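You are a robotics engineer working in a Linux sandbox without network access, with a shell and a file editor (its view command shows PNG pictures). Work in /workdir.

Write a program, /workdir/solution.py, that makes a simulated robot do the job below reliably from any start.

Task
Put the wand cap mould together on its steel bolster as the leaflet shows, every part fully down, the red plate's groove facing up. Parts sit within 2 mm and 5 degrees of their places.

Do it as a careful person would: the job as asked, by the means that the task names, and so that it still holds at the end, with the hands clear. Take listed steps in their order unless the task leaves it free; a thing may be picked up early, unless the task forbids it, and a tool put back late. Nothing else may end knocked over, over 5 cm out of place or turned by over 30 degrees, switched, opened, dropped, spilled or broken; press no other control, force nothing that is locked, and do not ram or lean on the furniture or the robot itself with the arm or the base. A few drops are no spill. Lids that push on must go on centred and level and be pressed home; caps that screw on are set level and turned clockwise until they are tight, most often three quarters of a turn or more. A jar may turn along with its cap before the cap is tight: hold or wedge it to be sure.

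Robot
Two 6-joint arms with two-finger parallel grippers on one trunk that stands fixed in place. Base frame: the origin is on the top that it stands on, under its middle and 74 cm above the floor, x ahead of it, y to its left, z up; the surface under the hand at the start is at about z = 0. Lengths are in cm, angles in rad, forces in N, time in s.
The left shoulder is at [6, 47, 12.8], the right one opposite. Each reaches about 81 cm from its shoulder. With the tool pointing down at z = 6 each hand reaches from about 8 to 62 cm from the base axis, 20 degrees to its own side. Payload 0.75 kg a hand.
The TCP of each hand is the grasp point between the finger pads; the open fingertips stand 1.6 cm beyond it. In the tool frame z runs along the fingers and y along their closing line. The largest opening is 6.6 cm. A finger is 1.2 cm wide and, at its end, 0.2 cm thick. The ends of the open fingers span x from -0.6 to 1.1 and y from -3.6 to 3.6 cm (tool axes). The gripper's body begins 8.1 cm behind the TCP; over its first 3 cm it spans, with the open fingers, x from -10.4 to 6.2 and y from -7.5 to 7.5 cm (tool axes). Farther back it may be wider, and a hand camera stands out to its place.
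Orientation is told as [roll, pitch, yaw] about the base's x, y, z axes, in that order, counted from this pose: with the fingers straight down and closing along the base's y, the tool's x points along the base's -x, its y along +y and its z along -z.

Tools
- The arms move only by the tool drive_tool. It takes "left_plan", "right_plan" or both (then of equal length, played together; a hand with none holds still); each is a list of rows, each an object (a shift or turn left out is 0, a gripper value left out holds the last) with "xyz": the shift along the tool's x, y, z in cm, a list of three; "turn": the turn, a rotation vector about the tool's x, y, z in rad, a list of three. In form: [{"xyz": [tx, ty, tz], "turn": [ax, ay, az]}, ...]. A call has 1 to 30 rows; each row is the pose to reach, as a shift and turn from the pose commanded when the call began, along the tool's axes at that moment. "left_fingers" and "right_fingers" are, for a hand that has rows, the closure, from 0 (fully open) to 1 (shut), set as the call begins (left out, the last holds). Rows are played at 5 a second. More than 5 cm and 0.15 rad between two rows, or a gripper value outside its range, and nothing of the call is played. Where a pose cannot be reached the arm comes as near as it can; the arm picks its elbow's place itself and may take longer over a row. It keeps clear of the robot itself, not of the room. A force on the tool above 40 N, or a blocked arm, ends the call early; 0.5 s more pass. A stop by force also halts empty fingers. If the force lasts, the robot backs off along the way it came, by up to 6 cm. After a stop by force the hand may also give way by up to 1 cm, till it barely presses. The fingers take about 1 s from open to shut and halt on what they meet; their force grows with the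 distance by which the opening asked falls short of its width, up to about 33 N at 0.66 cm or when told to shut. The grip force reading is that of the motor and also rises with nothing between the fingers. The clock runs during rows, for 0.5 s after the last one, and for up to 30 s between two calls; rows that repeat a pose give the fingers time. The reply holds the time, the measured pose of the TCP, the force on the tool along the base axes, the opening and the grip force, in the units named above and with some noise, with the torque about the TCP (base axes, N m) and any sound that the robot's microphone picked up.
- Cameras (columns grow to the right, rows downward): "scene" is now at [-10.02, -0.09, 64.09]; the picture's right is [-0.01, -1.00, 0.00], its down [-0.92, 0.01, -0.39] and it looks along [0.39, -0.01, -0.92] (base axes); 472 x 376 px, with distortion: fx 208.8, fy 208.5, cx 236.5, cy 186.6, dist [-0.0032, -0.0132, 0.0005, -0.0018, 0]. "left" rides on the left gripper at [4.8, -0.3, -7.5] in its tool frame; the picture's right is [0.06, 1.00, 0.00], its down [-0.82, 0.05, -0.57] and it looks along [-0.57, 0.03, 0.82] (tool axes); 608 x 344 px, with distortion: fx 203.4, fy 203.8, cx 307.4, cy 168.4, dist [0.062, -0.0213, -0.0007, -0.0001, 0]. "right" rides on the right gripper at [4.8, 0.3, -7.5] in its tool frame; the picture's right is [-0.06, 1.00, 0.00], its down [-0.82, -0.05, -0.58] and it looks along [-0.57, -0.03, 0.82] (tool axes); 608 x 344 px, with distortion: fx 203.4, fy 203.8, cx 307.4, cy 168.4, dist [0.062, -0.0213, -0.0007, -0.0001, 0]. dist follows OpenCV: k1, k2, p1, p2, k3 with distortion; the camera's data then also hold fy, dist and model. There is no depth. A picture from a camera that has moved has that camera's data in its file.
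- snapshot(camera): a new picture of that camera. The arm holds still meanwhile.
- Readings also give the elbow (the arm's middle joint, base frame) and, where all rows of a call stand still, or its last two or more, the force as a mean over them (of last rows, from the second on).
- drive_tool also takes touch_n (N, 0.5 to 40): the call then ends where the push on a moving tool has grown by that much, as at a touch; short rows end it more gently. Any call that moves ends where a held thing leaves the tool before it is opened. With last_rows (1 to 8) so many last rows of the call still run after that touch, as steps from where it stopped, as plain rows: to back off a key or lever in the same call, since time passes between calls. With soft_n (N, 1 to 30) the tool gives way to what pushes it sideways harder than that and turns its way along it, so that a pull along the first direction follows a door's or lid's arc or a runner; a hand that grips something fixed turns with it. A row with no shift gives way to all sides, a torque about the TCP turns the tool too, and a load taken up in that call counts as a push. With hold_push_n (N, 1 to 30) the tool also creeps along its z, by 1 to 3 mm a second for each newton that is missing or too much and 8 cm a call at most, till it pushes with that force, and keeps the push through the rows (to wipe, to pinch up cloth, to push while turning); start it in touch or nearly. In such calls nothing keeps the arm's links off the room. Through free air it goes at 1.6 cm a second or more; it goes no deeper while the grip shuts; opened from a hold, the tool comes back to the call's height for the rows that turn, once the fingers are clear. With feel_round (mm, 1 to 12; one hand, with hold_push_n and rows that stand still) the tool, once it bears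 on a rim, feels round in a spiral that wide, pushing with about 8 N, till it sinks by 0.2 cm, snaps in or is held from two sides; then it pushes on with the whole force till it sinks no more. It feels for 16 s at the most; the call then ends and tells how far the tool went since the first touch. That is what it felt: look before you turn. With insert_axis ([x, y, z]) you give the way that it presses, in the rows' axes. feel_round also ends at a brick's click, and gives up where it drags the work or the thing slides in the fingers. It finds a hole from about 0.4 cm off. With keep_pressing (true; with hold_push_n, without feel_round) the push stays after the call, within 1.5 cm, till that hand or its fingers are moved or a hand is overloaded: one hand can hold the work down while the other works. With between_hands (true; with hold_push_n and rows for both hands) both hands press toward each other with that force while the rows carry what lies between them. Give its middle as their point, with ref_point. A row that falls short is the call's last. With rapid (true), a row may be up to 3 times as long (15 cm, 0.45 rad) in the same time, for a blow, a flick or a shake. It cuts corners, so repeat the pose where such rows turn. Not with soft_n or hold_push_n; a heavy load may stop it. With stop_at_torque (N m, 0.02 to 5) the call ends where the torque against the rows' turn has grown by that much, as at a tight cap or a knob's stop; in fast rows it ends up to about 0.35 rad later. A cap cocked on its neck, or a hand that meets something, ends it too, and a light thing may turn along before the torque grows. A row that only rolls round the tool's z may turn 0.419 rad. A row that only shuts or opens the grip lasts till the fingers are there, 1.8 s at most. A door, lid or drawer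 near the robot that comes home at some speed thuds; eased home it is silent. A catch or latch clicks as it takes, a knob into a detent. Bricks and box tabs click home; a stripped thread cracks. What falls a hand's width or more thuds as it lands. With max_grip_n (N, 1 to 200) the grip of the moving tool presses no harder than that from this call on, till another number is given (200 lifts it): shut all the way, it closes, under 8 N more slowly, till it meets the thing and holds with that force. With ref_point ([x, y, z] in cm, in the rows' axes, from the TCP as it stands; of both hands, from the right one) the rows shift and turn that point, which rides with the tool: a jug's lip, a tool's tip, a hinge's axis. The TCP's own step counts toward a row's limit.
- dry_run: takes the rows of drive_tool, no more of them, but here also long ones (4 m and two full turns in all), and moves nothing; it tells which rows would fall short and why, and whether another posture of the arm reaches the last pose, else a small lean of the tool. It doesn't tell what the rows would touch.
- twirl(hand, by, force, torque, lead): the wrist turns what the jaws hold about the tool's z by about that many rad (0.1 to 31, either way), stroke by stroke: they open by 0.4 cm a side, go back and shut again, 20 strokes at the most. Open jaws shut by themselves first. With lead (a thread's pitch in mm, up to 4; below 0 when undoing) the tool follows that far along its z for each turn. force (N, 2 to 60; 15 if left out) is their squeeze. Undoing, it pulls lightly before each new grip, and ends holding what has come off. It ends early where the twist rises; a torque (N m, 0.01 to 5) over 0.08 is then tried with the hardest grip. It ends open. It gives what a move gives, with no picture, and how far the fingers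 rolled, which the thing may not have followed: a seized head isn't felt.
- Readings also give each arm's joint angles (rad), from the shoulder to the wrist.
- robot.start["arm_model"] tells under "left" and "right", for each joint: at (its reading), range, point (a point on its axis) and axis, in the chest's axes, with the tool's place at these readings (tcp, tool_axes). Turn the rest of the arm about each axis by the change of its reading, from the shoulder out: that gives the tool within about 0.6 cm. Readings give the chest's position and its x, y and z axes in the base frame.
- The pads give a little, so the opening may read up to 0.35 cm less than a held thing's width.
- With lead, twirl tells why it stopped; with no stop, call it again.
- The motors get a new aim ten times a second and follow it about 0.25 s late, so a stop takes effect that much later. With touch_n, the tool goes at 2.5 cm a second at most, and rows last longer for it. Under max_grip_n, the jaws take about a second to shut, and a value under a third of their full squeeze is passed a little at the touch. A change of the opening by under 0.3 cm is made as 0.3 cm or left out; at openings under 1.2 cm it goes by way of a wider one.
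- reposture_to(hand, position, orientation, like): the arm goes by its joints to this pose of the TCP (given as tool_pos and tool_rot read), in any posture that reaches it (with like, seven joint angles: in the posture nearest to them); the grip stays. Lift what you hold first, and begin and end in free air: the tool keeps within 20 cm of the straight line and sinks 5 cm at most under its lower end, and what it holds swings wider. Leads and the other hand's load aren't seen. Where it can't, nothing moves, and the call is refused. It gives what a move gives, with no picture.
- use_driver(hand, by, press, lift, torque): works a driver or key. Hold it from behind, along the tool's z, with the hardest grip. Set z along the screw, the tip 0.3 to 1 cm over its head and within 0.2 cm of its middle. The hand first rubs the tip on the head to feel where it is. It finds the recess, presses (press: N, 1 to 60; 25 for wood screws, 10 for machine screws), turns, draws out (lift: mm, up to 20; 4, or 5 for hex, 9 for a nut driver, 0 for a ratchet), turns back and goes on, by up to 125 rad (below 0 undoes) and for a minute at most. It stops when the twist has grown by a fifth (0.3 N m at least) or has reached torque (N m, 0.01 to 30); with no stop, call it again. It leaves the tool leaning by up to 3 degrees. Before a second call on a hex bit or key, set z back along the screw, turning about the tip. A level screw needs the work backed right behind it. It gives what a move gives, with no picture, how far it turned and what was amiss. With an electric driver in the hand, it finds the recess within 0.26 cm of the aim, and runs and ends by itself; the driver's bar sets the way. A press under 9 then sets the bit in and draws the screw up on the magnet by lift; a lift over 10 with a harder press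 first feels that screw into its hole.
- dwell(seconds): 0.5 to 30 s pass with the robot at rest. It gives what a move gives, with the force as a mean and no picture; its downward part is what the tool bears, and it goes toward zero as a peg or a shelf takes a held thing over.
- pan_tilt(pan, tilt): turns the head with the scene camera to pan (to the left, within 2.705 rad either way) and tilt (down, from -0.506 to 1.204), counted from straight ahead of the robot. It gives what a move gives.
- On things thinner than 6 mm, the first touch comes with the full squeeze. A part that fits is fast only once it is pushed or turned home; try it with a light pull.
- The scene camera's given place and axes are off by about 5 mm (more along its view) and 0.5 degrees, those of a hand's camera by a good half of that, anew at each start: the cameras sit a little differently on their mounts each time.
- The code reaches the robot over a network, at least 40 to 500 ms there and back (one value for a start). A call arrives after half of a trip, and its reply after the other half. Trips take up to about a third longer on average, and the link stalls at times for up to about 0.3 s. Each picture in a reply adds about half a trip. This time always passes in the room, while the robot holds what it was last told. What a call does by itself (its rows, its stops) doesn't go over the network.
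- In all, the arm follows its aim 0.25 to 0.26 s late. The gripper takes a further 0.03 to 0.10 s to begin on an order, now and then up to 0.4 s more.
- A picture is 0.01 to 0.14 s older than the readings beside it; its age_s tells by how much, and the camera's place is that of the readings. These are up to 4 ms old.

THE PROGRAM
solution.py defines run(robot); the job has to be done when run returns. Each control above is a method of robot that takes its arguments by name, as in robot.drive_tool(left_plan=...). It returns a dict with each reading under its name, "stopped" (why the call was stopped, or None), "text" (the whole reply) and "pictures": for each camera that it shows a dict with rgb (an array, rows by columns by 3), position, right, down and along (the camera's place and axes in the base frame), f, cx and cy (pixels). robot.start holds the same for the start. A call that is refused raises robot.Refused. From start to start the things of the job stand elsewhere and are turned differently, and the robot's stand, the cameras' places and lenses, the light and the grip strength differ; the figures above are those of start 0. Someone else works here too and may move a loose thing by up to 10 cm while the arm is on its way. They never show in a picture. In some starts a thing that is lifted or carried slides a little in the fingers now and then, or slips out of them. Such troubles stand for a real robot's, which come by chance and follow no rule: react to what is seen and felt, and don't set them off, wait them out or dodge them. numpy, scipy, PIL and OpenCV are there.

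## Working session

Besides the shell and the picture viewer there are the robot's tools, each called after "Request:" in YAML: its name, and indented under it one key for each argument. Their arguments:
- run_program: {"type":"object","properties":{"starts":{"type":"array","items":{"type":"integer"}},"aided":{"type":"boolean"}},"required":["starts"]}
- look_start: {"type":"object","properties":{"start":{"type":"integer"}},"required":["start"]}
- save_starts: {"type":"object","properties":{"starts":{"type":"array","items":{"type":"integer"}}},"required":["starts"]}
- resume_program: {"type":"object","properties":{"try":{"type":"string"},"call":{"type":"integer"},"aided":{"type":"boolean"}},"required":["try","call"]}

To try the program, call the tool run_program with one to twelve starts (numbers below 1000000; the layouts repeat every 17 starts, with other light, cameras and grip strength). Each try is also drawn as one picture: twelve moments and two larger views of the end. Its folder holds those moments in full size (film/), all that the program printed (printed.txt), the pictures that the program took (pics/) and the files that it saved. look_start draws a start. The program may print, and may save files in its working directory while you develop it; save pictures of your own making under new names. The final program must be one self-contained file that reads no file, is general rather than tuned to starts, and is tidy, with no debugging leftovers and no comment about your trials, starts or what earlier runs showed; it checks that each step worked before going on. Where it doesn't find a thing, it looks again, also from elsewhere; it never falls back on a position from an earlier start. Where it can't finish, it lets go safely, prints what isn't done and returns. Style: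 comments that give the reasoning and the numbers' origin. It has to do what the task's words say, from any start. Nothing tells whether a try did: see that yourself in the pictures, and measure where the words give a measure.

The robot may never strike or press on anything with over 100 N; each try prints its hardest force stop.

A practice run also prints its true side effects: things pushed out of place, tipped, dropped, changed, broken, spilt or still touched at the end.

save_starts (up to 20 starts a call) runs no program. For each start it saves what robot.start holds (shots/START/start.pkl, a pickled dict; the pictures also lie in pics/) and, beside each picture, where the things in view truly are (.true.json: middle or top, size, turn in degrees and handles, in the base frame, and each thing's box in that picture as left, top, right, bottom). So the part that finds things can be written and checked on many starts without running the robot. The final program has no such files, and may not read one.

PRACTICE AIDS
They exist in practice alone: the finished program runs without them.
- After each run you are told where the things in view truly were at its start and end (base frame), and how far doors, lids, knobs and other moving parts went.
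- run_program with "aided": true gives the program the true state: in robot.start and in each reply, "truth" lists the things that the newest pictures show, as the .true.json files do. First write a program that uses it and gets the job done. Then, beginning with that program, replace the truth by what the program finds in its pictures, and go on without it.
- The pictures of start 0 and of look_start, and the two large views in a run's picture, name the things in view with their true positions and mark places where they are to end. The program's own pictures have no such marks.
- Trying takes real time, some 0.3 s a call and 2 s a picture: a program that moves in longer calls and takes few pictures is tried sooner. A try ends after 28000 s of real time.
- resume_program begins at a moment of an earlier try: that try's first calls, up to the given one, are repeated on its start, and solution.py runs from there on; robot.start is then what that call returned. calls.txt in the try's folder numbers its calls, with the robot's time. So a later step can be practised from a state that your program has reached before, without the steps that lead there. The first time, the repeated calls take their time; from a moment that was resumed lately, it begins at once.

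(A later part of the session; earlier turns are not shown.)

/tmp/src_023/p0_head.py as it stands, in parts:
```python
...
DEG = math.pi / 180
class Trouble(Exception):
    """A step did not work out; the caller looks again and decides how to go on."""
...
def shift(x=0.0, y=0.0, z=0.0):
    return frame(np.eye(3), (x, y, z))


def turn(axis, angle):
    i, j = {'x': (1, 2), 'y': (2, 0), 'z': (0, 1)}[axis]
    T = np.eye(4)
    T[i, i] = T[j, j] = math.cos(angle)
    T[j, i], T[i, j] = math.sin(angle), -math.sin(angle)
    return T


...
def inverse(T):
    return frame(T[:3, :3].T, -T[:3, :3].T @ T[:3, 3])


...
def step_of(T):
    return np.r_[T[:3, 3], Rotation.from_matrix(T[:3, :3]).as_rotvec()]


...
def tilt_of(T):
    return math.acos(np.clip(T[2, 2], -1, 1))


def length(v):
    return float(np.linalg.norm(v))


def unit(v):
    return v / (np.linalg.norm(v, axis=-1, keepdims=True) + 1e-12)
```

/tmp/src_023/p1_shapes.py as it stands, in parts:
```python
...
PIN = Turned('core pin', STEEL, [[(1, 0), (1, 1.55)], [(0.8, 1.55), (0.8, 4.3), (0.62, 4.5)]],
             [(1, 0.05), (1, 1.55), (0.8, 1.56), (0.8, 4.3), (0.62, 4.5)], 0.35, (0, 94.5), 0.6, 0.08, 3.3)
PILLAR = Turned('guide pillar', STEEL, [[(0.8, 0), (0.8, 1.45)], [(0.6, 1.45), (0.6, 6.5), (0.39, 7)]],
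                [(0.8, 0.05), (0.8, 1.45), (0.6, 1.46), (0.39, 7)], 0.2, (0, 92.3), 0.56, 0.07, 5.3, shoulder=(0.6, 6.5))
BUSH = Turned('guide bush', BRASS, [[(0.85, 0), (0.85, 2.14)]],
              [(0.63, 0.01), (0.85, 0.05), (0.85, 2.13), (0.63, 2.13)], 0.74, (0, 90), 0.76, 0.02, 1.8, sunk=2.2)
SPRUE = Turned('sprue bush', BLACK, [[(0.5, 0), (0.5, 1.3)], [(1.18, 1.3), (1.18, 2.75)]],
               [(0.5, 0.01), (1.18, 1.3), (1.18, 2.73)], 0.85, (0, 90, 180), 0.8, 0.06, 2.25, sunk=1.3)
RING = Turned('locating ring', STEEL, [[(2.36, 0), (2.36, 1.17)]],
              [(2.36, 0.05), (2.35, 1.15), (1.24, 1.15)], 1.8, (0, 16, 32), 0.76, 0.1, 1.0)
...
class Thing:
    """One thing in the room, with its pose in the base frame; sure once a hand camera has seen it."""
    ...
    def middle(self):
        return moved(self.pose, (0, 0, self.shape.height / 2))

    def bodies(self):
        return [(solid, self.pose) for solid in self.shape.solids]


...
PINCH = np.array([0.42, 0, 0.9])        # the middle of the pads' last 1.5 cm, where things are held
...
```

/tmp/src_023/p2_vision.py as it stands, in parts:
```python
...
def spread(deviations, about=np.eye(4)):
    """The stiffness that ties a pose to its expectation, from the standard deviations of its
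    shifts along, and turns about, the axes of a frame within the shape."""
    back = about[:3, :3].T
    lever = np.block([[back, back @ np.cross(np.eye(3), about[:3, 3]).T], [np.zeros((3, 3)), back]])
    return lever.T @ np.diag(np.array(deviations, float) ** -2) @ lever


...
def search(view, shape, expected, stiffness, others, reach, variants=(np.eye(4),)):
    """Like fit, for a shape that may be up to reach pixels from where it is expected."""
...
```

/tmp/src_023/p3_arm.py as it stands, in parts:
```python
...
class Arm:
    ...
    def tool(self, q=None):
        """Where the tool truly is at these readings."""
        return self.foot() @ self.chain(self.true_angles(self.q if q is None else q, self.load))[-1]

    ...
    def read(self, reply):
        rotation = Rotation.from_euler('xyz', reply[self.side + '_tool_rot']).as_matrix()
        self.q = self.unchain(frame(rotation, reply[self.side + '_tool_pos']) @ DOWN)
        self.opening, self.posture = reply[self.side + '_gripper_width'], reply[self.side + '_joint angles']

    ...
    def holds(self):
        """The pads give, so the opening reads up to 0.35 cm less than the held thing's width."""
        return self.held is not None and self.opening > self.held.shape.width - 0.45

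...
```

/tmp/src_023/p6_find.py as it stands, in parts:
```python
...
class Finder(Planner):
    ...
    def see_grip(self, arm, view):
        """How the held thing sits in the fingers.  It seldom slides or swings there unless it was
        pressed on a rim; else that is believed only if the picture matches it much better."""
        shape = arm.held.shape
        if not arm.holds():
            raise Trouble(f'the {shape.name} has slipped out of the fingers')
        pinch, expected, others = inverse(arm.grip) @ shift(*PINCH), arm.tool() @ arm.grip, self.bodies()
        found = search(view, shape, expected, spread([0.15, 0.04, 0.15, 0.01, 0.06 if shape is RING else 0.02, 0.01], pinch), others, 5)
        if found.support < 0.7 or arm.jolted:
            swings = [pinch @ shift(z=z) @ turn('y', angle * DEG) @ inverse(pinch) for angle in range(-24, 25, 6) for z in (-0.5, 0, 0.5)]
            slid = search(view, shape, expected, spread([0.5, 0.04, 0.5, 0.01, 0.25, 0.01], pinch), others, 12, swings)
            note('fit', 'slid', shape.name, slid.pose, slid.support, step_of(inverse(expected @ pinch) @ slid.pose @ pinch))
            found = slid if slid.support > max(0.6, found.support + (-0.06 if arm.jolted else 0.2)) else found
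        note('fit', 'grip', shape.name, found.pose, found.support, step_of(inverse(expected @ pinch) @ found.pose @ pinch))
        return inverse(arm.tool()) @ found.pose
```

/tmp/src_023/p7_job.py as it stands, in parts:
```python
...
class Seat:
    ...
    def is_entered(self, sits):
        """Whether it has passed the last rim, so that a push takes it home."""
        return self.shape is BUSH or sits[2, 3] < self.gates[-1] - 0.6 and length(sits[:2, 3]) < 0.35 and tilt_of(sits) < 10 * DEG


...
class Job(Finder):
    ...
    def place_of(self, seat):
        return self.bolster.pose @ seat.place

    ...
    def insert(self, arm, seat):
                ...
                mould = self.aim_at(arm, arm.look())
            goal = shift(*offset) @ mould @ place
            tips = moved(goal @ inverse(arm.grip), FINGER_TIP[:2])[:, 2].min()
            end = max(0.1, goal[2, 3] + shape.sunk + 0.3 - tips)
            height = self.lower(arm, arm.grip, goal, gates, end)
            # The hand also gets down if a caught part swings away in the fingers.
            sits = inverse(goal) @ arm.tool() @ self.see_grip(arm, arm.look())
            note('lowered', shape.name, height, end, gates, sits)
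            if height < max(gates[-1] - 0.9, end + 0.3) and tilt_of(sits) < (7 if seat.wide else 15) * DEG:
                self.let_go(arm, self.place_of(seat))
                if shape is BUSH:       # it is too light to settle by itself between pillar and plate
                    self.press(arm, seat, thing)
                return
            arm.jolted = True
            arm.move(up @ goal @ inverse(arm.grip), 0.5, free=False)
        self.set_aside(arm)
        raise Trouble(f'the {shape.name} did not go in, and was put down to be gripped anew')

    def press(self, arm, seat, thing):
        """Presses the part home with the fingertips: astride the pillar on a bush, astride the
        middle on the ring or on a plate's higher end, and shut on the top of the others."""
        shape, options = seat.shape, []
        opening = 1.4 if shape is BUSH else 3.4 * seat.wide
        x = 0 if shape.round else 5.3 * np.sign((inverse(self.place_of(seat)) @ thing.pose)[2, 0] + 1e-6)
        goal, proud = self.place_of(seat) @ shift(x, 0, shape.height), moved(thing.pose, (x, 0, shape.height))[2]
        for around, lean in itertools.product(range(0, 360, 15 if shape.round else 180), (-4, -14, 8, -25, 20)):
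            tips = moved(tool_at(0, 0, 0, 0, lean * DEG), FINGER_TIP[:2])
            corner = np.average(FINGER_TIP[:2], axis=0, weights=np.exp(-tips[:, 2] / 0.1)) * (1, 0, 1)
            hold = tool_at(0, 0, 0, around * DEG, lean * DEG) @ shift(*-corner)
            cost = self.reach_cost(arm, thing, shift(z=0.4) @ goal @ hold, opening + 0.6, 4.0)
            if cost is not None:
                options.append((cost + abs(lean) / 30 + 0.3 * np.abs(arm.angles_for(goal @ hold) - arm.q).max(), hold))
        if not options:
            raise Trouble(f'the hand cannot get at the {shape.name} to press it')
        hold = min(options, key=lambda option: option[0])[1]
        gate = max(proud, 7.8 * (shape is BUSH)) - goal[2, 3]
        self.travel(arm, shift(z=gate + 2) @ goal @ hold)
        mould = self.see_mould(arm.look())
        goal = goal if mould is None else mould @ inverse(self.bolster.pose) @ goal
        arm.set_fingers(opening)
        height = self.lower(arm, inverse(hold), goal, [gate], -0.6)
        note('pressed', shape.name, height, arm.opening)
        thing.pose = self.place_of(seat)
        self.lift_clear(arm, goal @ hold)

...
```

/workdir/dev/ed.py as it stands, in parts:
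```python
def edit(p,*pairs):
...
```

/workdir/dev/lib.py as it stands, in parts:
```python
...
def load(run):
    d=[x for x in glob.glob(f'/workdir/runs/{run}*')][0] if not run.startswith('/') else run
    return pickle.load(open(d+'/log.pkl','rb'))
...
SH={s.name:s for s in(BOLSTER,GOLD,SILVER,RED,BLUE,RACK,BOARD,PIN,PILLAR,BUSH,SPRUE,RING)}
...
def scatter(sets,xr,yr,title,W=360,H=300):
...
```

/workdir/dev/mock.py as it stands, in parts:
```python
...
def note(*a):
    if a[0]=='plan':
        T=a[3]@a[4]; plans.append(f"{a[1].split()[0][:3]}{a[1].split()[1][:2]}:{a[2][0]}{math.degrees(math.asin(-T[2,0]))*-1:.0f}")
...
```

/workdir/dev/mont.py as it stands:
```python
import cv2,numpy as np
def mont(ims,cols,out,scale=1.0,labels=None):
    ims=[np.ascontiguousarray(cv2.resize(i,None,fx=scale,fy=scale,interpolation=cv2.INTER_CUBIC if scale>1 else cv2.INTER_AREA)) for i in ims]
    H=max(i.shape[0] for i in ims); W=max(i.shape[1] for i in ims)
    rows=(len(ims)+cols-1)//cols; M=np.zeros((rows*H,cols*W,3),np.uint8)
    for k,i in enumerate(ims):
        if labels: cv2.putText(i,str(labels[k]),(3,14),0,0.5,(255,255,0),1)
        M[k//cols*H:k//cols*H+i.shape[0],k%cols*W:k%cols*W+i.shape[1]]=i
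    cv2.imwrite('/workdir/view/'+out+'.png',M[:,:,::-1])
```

View /workdir/view/a.png

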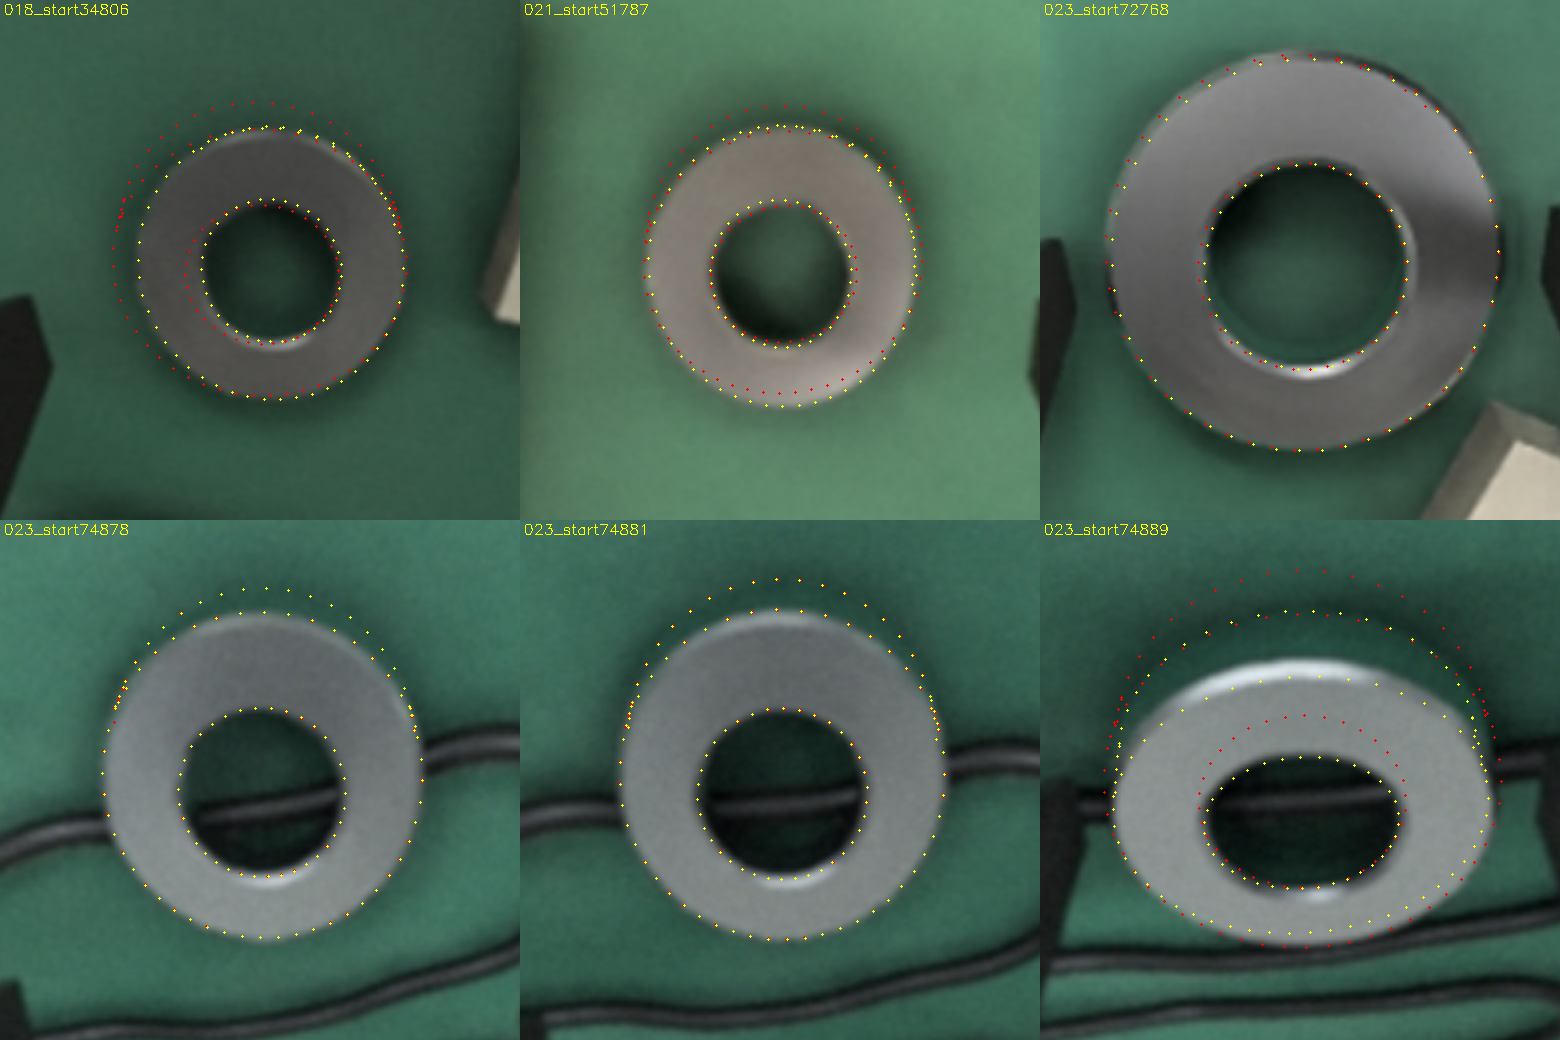

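```bash
cd /workdir && export OMP_NUM_THREADS=1; python dev/an64.py "locating ring" | cut -c1-170 | tail -42;  cat /tmp/an62.out | tr '\n' ' '
```

```text
019_start38 r k0 l8 aim err tool x 0.14 y -0.05 z 0.12 | last miss x -0.02 y 0.03 | x.long 0.9 mould z -0.09 s1.00 n75 grip [-0.08  0.19] s0.64 h -0.05 
019_start43 r k0 l8 aim err tool x 0.08 y -0.04 z 0.15 | last miss x -0.05 y -0.01 | x.long 1.0 mould z 0.02 s0.99 n71 grip [ 0.04 -0.01] s0.74 h 0.07 
019_start45 r k0 l8 aim err tool x 0.03 y -0.08 z 0.08 | last miss x 0.00 y -0.01 | x.long 0.9 mould z -0.09 s0.98 n64 grip [-0.05  0.05] s0.64 h -0.08 
019_start47 r k0 l16 aim err tool x 0.10 y 0.01 z -0.09 | last miss x -0.01 y 0.01 | x.long 1.0 mould z -0.14 s0.95 n41 grip [ 0.18 -0.15] s0.57 h 0.10 
019_start49 r k0 l16 aim err tool x 0.14 y -0.04 z 0.10 | last miss x -0.11 y 0.01 | x.long 0.9 mould z 0.06 s1.00 n58 grip [-0.07  0.1 ] s0.65 h -0.15 
019_start49 l k0 l8 aim err tool x -0.16 y 0.04 z -0.05 | last miss x -0.03 y -0.00 | x.long 0.9 mould z -0.21 s0.94 n70 grip [0.08 0.19] s0.65 h 0.04 
019_start50 r k0 l16 aim err tool x 0.06 y 0.02 z 0.15 | last miss x -0.08 y -0.03 | x.long 0.9 mould z 0.05 s1.00 n59 grip [ 0.03 -0.03] s0.58 h 0.01 
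020_start40 r k0 l16 aim err tool x -0.02 y 0.06 z 0.18 | last miss x -0.02 y 0.01 | x.long 0.6 mould z -0.04 s0.86 n86 grip [0.04 0.07] s0.54 h 0.07 
020_start42 r k0 l16 aim err tool x 0.01 y -0.05 z 0.02 | last miss x -0.10 y 0.02 | x.long 0.9 mould z 0.00 s1.00 n57 grip [ 0.06 -0.04] s0.52 h -0.11 
020_start43 r k0 l8 aim err tool x 0.06 y -0.07 z 0.12 | last miss x 0.08 y -0.01 | x.long 1.0 mould z -0.02 s1.00 n68 grip [0.04 0.01] s0.71 h 0.17 
020_start48 r k0 l16 aim err tool x 0.03 y -0.01 z 0.17 | last miss x 0.00 y -0.02 | x.long 0.9 mould z -0.04 s1.00 n53 grip [0.03 0.13] s0.60 h 0.10 
021_start51 r k0 l8 aim err tool x 0.02 y 0.10 z 0.06 | last miss x -0.12 y -0.13 | x.long 0.9 mould z -0.18 s0.96 n69 grip [-0.02  0.02] s0.55 h -0.09 
021_start52 r k0 l16 aim err tool x 0.07 y 0.03 z 0.03 | last miss x 0.02 y 0.03 | x.long 0.9 mould z -0.12 s1.00 n46 grip [-0.05  0.05] s0.57 h -0.08 
021_start53 r k0 l8 aim err tool x 0.16 y 0.02 z 0.10 | last miss x 0.05 y -0.00 | x.long 0.8 mould z -0.16 s0.98 n61 grip [-0.06  0.11] s0.67 h -0.01 
021_start55 r k0 l26 aim err tool x 0.23 y -0.17 z 0.20 | last miss x -0.01 y -0.13 | x.long 0.9 mould z 0.14 s0.91 n45 grip [ 0.09 -0.13] s0.54 h 0.09 
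021_start56 r k0 l16 aim err tool x -0.02 y -0.02 z 0.20 | last miss x -0.01 y 0.03 | x.long 0.9 mould z -0.03 s0.96 n46 grip [-0.03 -0.01] s0.66 h -0.18 
021_start57 r k0 l16 aim err tool x 0.35 y -0.13 z 0.54 | last miss x -0.04 y 0.07 | x.long 0.7 mould z 0.34 s0.80 n67 grip [-0.03  0.14] s0.44 h 0.84 MISS
021_start57 r k1 l16 aim err tool x 0.45 y -0.06 z 0.47 | last miss x 0.00 y -0.07 | x.long 0.7 mould z 0.27 s0.86 n61 grip [-0.    0.02] s0.44 h -0.47 
021_start59 r k0 l16 aim err tool x 0.03 y -0.01 z 0.13 | last miss x 0.01 y 0.18 | x.long 0.9 mould z -0.05 s1.00 n56 grip [ 0.01 -0.01] s0.54 h -0.06 
021_start60 r k0 l8 aim err tool x 0.02 y 0.06 z 0.02 | last miss x 0.02 y 0.03 | x.long 0.9 mould z -0.23 s0.97 n65 grip [-0.07  0.07] s0.59 h 0.05 
021_start61 r k0 l16 aim err tool x 0.31 y 0.11 z 0.30 | last miss x 0.02 y -0.06 | x.long 0.8 mould z 0.18 s0.98 n53 grip [-0.07  0.08] s0.55 h -0.05 
022_start53 r k0 l8 aim err tool x 0.11 y 0.01 z 0.03 | last miss x 0.00 y -0.03 | x.long 0.9 mould z -0.21 s1.00 n60 grip [-0.03  0.13] s0.60 h -0.05 
022_start54 r k0 l16 aim err tool x 0.23 y -0.01 z 0.12 | last miss x 0.05 y -0.08 | x.long 1.0 mould z -0.07 s1.00 n58 grip [-0.01  0.02] s0.53 h 0.01 
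022_start58 r k0 l8 aim err tool x 0.09 y -0.05 z 0.00 | last miss x 0.14 y -0.02 | x.long 0.8 mould z -0.14 s1.00 n64 grip [-0.01  0.04] s0.62 h 0.00 
022_start62 r k0 l8 aim err tool x -0.03 y -0.03 z 0.10 | last miss x -0.03 y -0.07 | x.long 0.9 mould z -0.08 s1.00 n71 grip [-0.02  0.02] s0.64 h -0.04 
022_start63 r k0 l8 aim err tool x 0.01 y 0.06 z -0.02 | last miss x -0.04 y 0.01 | x.long 0.8 mould z -0.07 s0.98 n66 grip [0.07 0.24] s0.56 h 0.05 
022_start64 r k0 l26 aim err tool x 0.01 y -0.13 z 0.04 | last miss x 0.02 y -0.00 | x.long 1.0 mould z 0.01 s1.00 n31 grip [-0.1   0.11] s0.63 h 0.01 
022_start65 r k0 l16 aim err tool x 0.37 y 0.07 z 0.38 | last miss x 0.03 y 0.04 | x.long 0.9 mould z 0.28 s1.00 n50 grip [0.01 0.07] s0.55 h 1.01 MISS
022_start65 r k1 l16 aim err tool x 0.37 y 0.07 z 0.25 | last miss x 0.12 y 0.08 | x.long 0.9 mould z 0.25 s0.96 n51 grip [0.05 0.17] s0.55 h 0.07 
022_start66 r k0 l16 aim err tool x 0.01 y 0.03 z 0.10 | last miss x -0.05 y -0.01 | x.long 0.9 mould z -0.06 s0.98 n61 grip [-0.09  0.18] s0.57 h -0.10 
022_start67 r k0 l16 aim err tool x 0.07 y 0.03 z 0.11 | last miss x 0.06 y -0.00 | x.long 0.9 mould z -0.09 s1.00 n50 grip [-0.07  0.06] s0.48 h 0.09 
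023_start68 r k0 l16 aim err tool x 0.07 y -0.21 z 0.09 | last miss x -0.02 y -0.05 | x.long 0.9 mould z 0.00 s0.64 n55 grip [-0.02  0.04] s0.60 h -0.06 
023_start69 r k0 l16 aim err tool x 0.08 y -0.12 z 0.12 | last miss x 0.04 y 0.03 | x.long 0.9 mould z -0.02 s1.00 n55 grip [-0.01  0.06] s0.62 h -0.09 
023_start70 r k0 l8 aim err tool x 0.10 y 0.03 z 0.12 | last miss x -0.00 y -0.01 | x.long 0.9 mould z -0.03 s0.99 n70 grip [-0.04  0.05] s0.72 h -0.10 
023_start71 r k0 l16 aim err tool x 0.20 y 0.12 z 0.20 | last miss x 0.00 y -0.16 | x.long 1.0 mould z -0.01 s1.00 n54 grip [-0.01  0.09] s0.55 h 0.00 
023_start72 r k0 l12 aim err tool x -0.04 y 0.02 z 0.05 | last miss x 0.13 y -0.04 | x.long 0.5 mould z -0.04 s0.90 n88 grip [ 0.11 -0.01] s0.75 h 0.02 
023_start73 r k0 l16 aim err tool x 0.19 y -0.12 z 0.21 | last miss x 0.03 y -0.01 | x.long 0.9 mould z -0.02 s0.78 n51 grip [-0.08  0.14] s0.60 h 0.11 
023_start74 r k0 l16 aim err tool x -0.24 y -0.20 z 0.21 | last miss x -0.02 y 0.04 | x.long 0.7 mould z 0.04 s0.75 n85 grip [-0.13  0.12] s0.31 h 0.35 
023_start79 r k0 l8 aim err tool x -0.15 y -0.08 z 0.17 | last miss x -0.01 y -0.10 | x.long 0.9 mould z -0.03 s1.00 n76 grip [-0.01  0.03] s0.73 h -0.07 
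023_start80 r k0 l8 aim err tool x 0.15 y 0.02 z 0.17 | last miss x 0.11 y -0.01 | x.long 0.9 mould z -0.02 s0.97 n71 grip [-0.02  0.11] s0.62 h -0.01 
[ 0.085 -0.02  -0.016  0.136 13.5  ] [0.139 0.081 0.127 0.119 5.065]
[1.    0.111 0.627 0.604 0.269]
023_start80 816 023_start74 1093 023_start79 1009 023_start73 931 023_start75 1067 023_start72 1068 023_start71 763 
```

```bash
cd /workdir && cat > /tmp/e2.py <<'EOF'
exec(open('/workdir/dev/ed.py').read())
edit('/workdir/src/p6_find.py',
(('''        """How the held thing sits in the fingers.''',None),
'''        """How the held thing sits in the fingers.  It seldom slides or swings there unless it was
        pressed on a rim; else that is believed only if many more edges match."""
        shape = arm.held.shape
        if not arm.holds():
            raise Trouble(f'the {shape.name} has slipped out of the fingers')
        pinch, expected, others = inverse(arm.grip) @ shift(*PINCH), arm.tool() @ arm.grip, self.bodies()
        found = search(view, shape, expected, spread([0.15, 0.04, 0.15, 0.01, 0.06 if shape is RING else 0.02, 0.01], pinch), others, 5)
        if found.support < 0.7 or arm.jolted:
            swing = 0 if shape is SPRUE else 24     # its stem is hidden, and a dark disc shows no tilt
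            swings = [pinch @ shift(z=z) @ turn('y', angle * DEG) @ inverse(pinch) for angle in range(-swing, swing + 1, 6) for z in (-0.5, 0, 0.5)]
            slid = search(view, shape, expected, spread([0.5, 0.04, 0.5, 0.01, 0.01 * (1 + swing), 0.01], pinch), others, 12, swings)
            note('fit', 'slid', shape.name, slid.pose, slid.support, step_of(inverse(expected @ pinch) @ slid.pose @ pinch))
            if slid.support > 0.4 and slid.support * slid.count > (found.support + (0.03 if arm.jolted else 0.15)) * found.count:
                found = slid
        note('fit', 'grip', shape.name, found.pose, found.support, step_of(inverse(expected @ pinch) @ found.pose @ pinch))
        return inverse(arm.tool()) @ found.pose
'''))
edit('/workdir/src/p7_job.py',
('''        """Whether it has passed the last rim, so that a push takes it home."""
''','''        """Whether it has passed the last rim, so that a push takes it home; the ring, on one side."""
        if self.shape is RING:
            return sits[2, 3] < self.gates[-1] - 0.25 and length(sits[:2, 3]) < 0.6 and tilt_of(sits) < 30 * DEG
'''),
('''            if height < max(gates[-1] - 0.9, end + 0.3) and tilt_of(sits) < (7 if seat.wide else 15) * DEG:
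''','''            straight = height < max(gates[-1] - 0.9, end + 0.3) and tilt_of(sits) < (15 if shape.round else 7) * DEG
            # A cocked ring jams on the sprue bush and would lift it out, so it is left to be pressed.
            if straight or shape is RING and height < gates[-1] - 0.55:
'''),
(('''        """Presses the part home with the fingertips''','''        for around, lean in itertools.product(range(0, 360, 15 if shape.round else 180)'''),
'''        """Presses the part home with the fingertips: astride the pillar on a bush, apart on a
        plate's higher end, and shut on the ring's higher side or on the top of the others."""
        shape, sits, options = seat.shape, inverse(self.place_of(seat)) @ thing.pose, []
        opening = 1.4 if shape is BUSH else 0.0 if shape.round else 3.4
        spot = -1.9 * unit(sits[:2, 2]) * (shape is RING) if shape.round else np.array([math.copysign(5.3, -sits[0, 2]), 0])
        goal = self.place_of(seat) @ shift(*spot, shape.height)
        proud = goal[2, 3] + sits[2, 3] - spot @ sits[:2, 2]
'''))
EOF
python /tmp/e2.py; sed -n '/def press/,/def centre/p' src/p7_job.py; sleep 500; cat /tmp/an62.out | tr '\n' ' '
```

```text
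    def press(self, arm, seat, thing):
        """Presses the part home with the fingertips: astride the pillar on a bush, apart on a
        plate's higher end, and shut on the ring's higher side or on the top of the others."""
        shape, sits, options = seat.shape, inverse(self.place_of(seat)) @ thing.pose, []
        opening = 1.4 if shape is BUSH else 0.0 if shape.round else 3.4
        spot = -1.9 * unit(sits[:2, 2]) * (shape is RING) if shape.round else np.array([math.copysign(5.3, -sits[0, 2]), 0])
        goal = self.place_of(seat) @ shift(*spot, shape.height)
        proud = goal[2, 3] + sits[2, 3] - spot @ sits[:2, 2]
        for around, lean in itertools.product(range(0, 360, 15 if shape.round else 180), (-4, -14, 8, -25, 20)):
            tips = moved(tool_at(0, 0, 0, 0, lean * DEG), FINGER_TIP[:2])
            corner = np.average(FINGER_TIP[:2], axis=0, weights=np.exp(-tips[:, 2] / 0.1)) * (1, 0, 1)
            hold = tool_at(0, 0, 0, around * DEG, lean * DEG) @ shift(*-corner)
            cost = self.reach_cost(arm, thing, shift(z=0.4) @ goal @ hold, opening + 0.6, 4.0)
            if cost is not None:
                options.append((cost + abs(lean) / 30 + 0.3 * np.abs(arm.angles_for(goal @ hold) - arm.q).max(), hold))
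        if not options:
            raise Trouble(f'the hand cannot get at the {shape.name} to press it')
        hold = min(options, key=lambda option: option[0])[1]
        gate = max(proud, 7.8 * (shape is BUSH)) - goal[2, 3]
        self.travel(arm, shift(z=gate + 2) @ goal @ hold)
        mould = self.see_mould(arm.look())
        goal = goal if mould is None else mould @ inverse(self.bolster.pose) @ goal
        arm.set_fingers(opening)
        height = self.lower(arm, inverse(hold), goal, [gate], -0.6)
        note('pressed', shape.name, height, arm.opening)
        thing.pose = self.place_of(seat)
        self.lift_clear(arm, goal @ hold)

    def centre(self):
023_start80 816 023_start74 1093 023_start79 1009 023_start73 931 023_start75 1067 023_start72 1068 023_start71 763 023_start68 760 022_start67 0 022_start66 297 022_start65 156 022_start64 0 022_start63 0 022_start62 36 022_start58 11 022_start54 0 023_start70 944 022_start53 58 021_start62 0 021_start61 41 021_start60 111 021_start59 0 021_start58 598 021_start57 0 021_start56 96 021_start55 0 021_start54 0 021_start53 304 021_start52 0 021_start51 0 020_start48 0 020_start43 0 020_start42 0 020_start40 88 019_start50 0 019_start47 0 019_start40 0 019_start38 0 023_start69 1401 019_start37 0 
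```

```bash
cd /workdir && export OMP_NUM_THREADS=1; cat > dev/an70.py <<'EOF'
exec(open('/workdir/dev/lib.py').read())
import collections
G=[g for f in sorted(glob.glob('/tmp/g62_*.pkl')) for g in pickle.load(open(f,'rb'))]
for g in G:
    sh=SH[g['shape']]; R=g['rows']; tot=sum((r[1] for r in R),np.zeros((2,4))); g['m']=(tot[0]/(tot[1]+4)).mean()/sh.plain
    W=[r for r in R if r[1][1].sum()>15]; g['nv']=len(W)
    w=np.array([r[1][1].sum() for r in R]); C=np.array([r[2] for r in R]).reshape(-1,4); g['C']=(C*w[:,None]).sum(0)/(w.sum()+30)
    g['c']=g['C'][0]-g['C'][1]; g['cm']=g['C'][3]-g['C'][2]
    g['par']=math.acos(min([a[3]@b[3] for a,b in itertools.combinations(W,2)]+[1]))
    g['tilt']=tilt_of(g['P'])/DEG
    g['true']=g['near']==g['shape'] and g['d']<1.1 and abs(g['tilt']-g['ttilt'])<35
pickle.dump([{k:v for k,v in g.items() if k!='rows'} for g in G],open('/tmp/G.pkl','wb'))
print(len(G),sum(g['true'] for g in G))
EOF
python dev/an70.py; cat > dev/an71.py <<'EOF'
exec(open('/workdir/dev/lib.py').read())
import collections
G=[g for g in pickle.load(open('/tmp/G.pkl','rb')) if g['par']>25*DEG]
def cls(g):
    if g['true']: return 'lying' if g['tilt']>50 else 'stand'
    if g['near'] in('core pin','guide pillar','guide bush','sprue bush','locating ring') and g['d']<3.2: return 'rival'
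    return 'plug' if 'plug' in g['near'] and g['d']<3.5 else 'false'
best={}
for g in G:
    g['cls']=cls(g); k=(g['run'],g['ep'],g['shape'],g['cls'],tuple(np.round(g['tc'])) if g['cls'] in('lying','stand','plug') else tuple(np.round(Thing(SH[g['shape']],g['P']).middle()/3)))
    if k not in best or g['m']+0.5*g['c']>best[k]['m']+0.5*best[k]['c']: best[k]=g
B=list(best.values()); ims=[]
col={'false':(0,0,0),'plug':(255,0,255),'stand':(0,160,0),'lying':(255,0,0)}
for key in('c','cm'):
  for sh in(PIN,PILLAR,BUSH,SPRUE,RING):
    ims.append(scatter([([g['m'] for g in B if g['shape']==sh.name and g['cls']==c],[g[key] for g in B if g['shape']==sh.name and g['cls']==c],col[c]) for c in col],(0.2,1.2),(-0.2,0.8),sh.name+' '+key))
mont(ims,5,'a',1,['']*10)
for g in B:
    if g['cls']=='lying' or g['cls']=='stand' and g['m']<0.78: print(g['run'],g['ep'],g['shape'],g['cls'],g['tc'],'m %.2f c %.2f cm %.2f nv %d'%(g['m'],g['c'],g['cm'],g['nv']))
EOF
python dev/an71.py
```

```text
16807 2504
019_start45 57 core pin lying [45.7, -33.6, 0.9] m 1.00 c 0.75 cm 0.74 nv 6
021_start53 507 guide bush stand [36.9, -25.2, 1.9] m 0.67 c 0.26 cm 0.01 nv 11
021_start53 611 guide bush stand [36.9, -25.2, 1.9] m 0.73 c 0.31 cm 0.02 nv 9
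021_start53 732 guide bush stand [36.9, -25.2, 1.9] m 0.77 c 0.24 cm 0.01 nv 6
021_start58 356 core pin lying [24.5, -18.1, 0.9] m 0.70 c 0.54 cm 0.49 nv 13
021_start58 449 core pin lying [24.5, -18.1, 0.9] m 0.63 c 0.40 cm 0.40 nv 9
021_start58 499 core pin lying [24.5, -18.1, 0.9] m 0.55 c 0.40 cm 0.52 nv 8
022_start62 595 guide bush lying [16.1, -13.5, 0.9] m 0.94 c 0.34 cm 0.88 nv 7
023_start74 784 sprue bush lying [32.6, 1.1, 9.2] m 0.85 c 0.25 cm -0.00 nv 9
023_start74 1146 locating ring stand [31.9, 2.7, 10.0] m 0.18 c 0.13 cm 0.05 nv 5
023_start75 381 core pin lying [18.0, -25.4, 0.9] m 0.56 c 0.64 cm 0.81 nv 14
023_start79 53 core pin lying [45.7, -33.6, 0.9] m 1.08 c 0.71 cm 0.65 nv 12
023_start80 64 core pin lying [44.6, -45.3, 0.9] m 0.94 c 0.65 cm 0.61 nv 5
```

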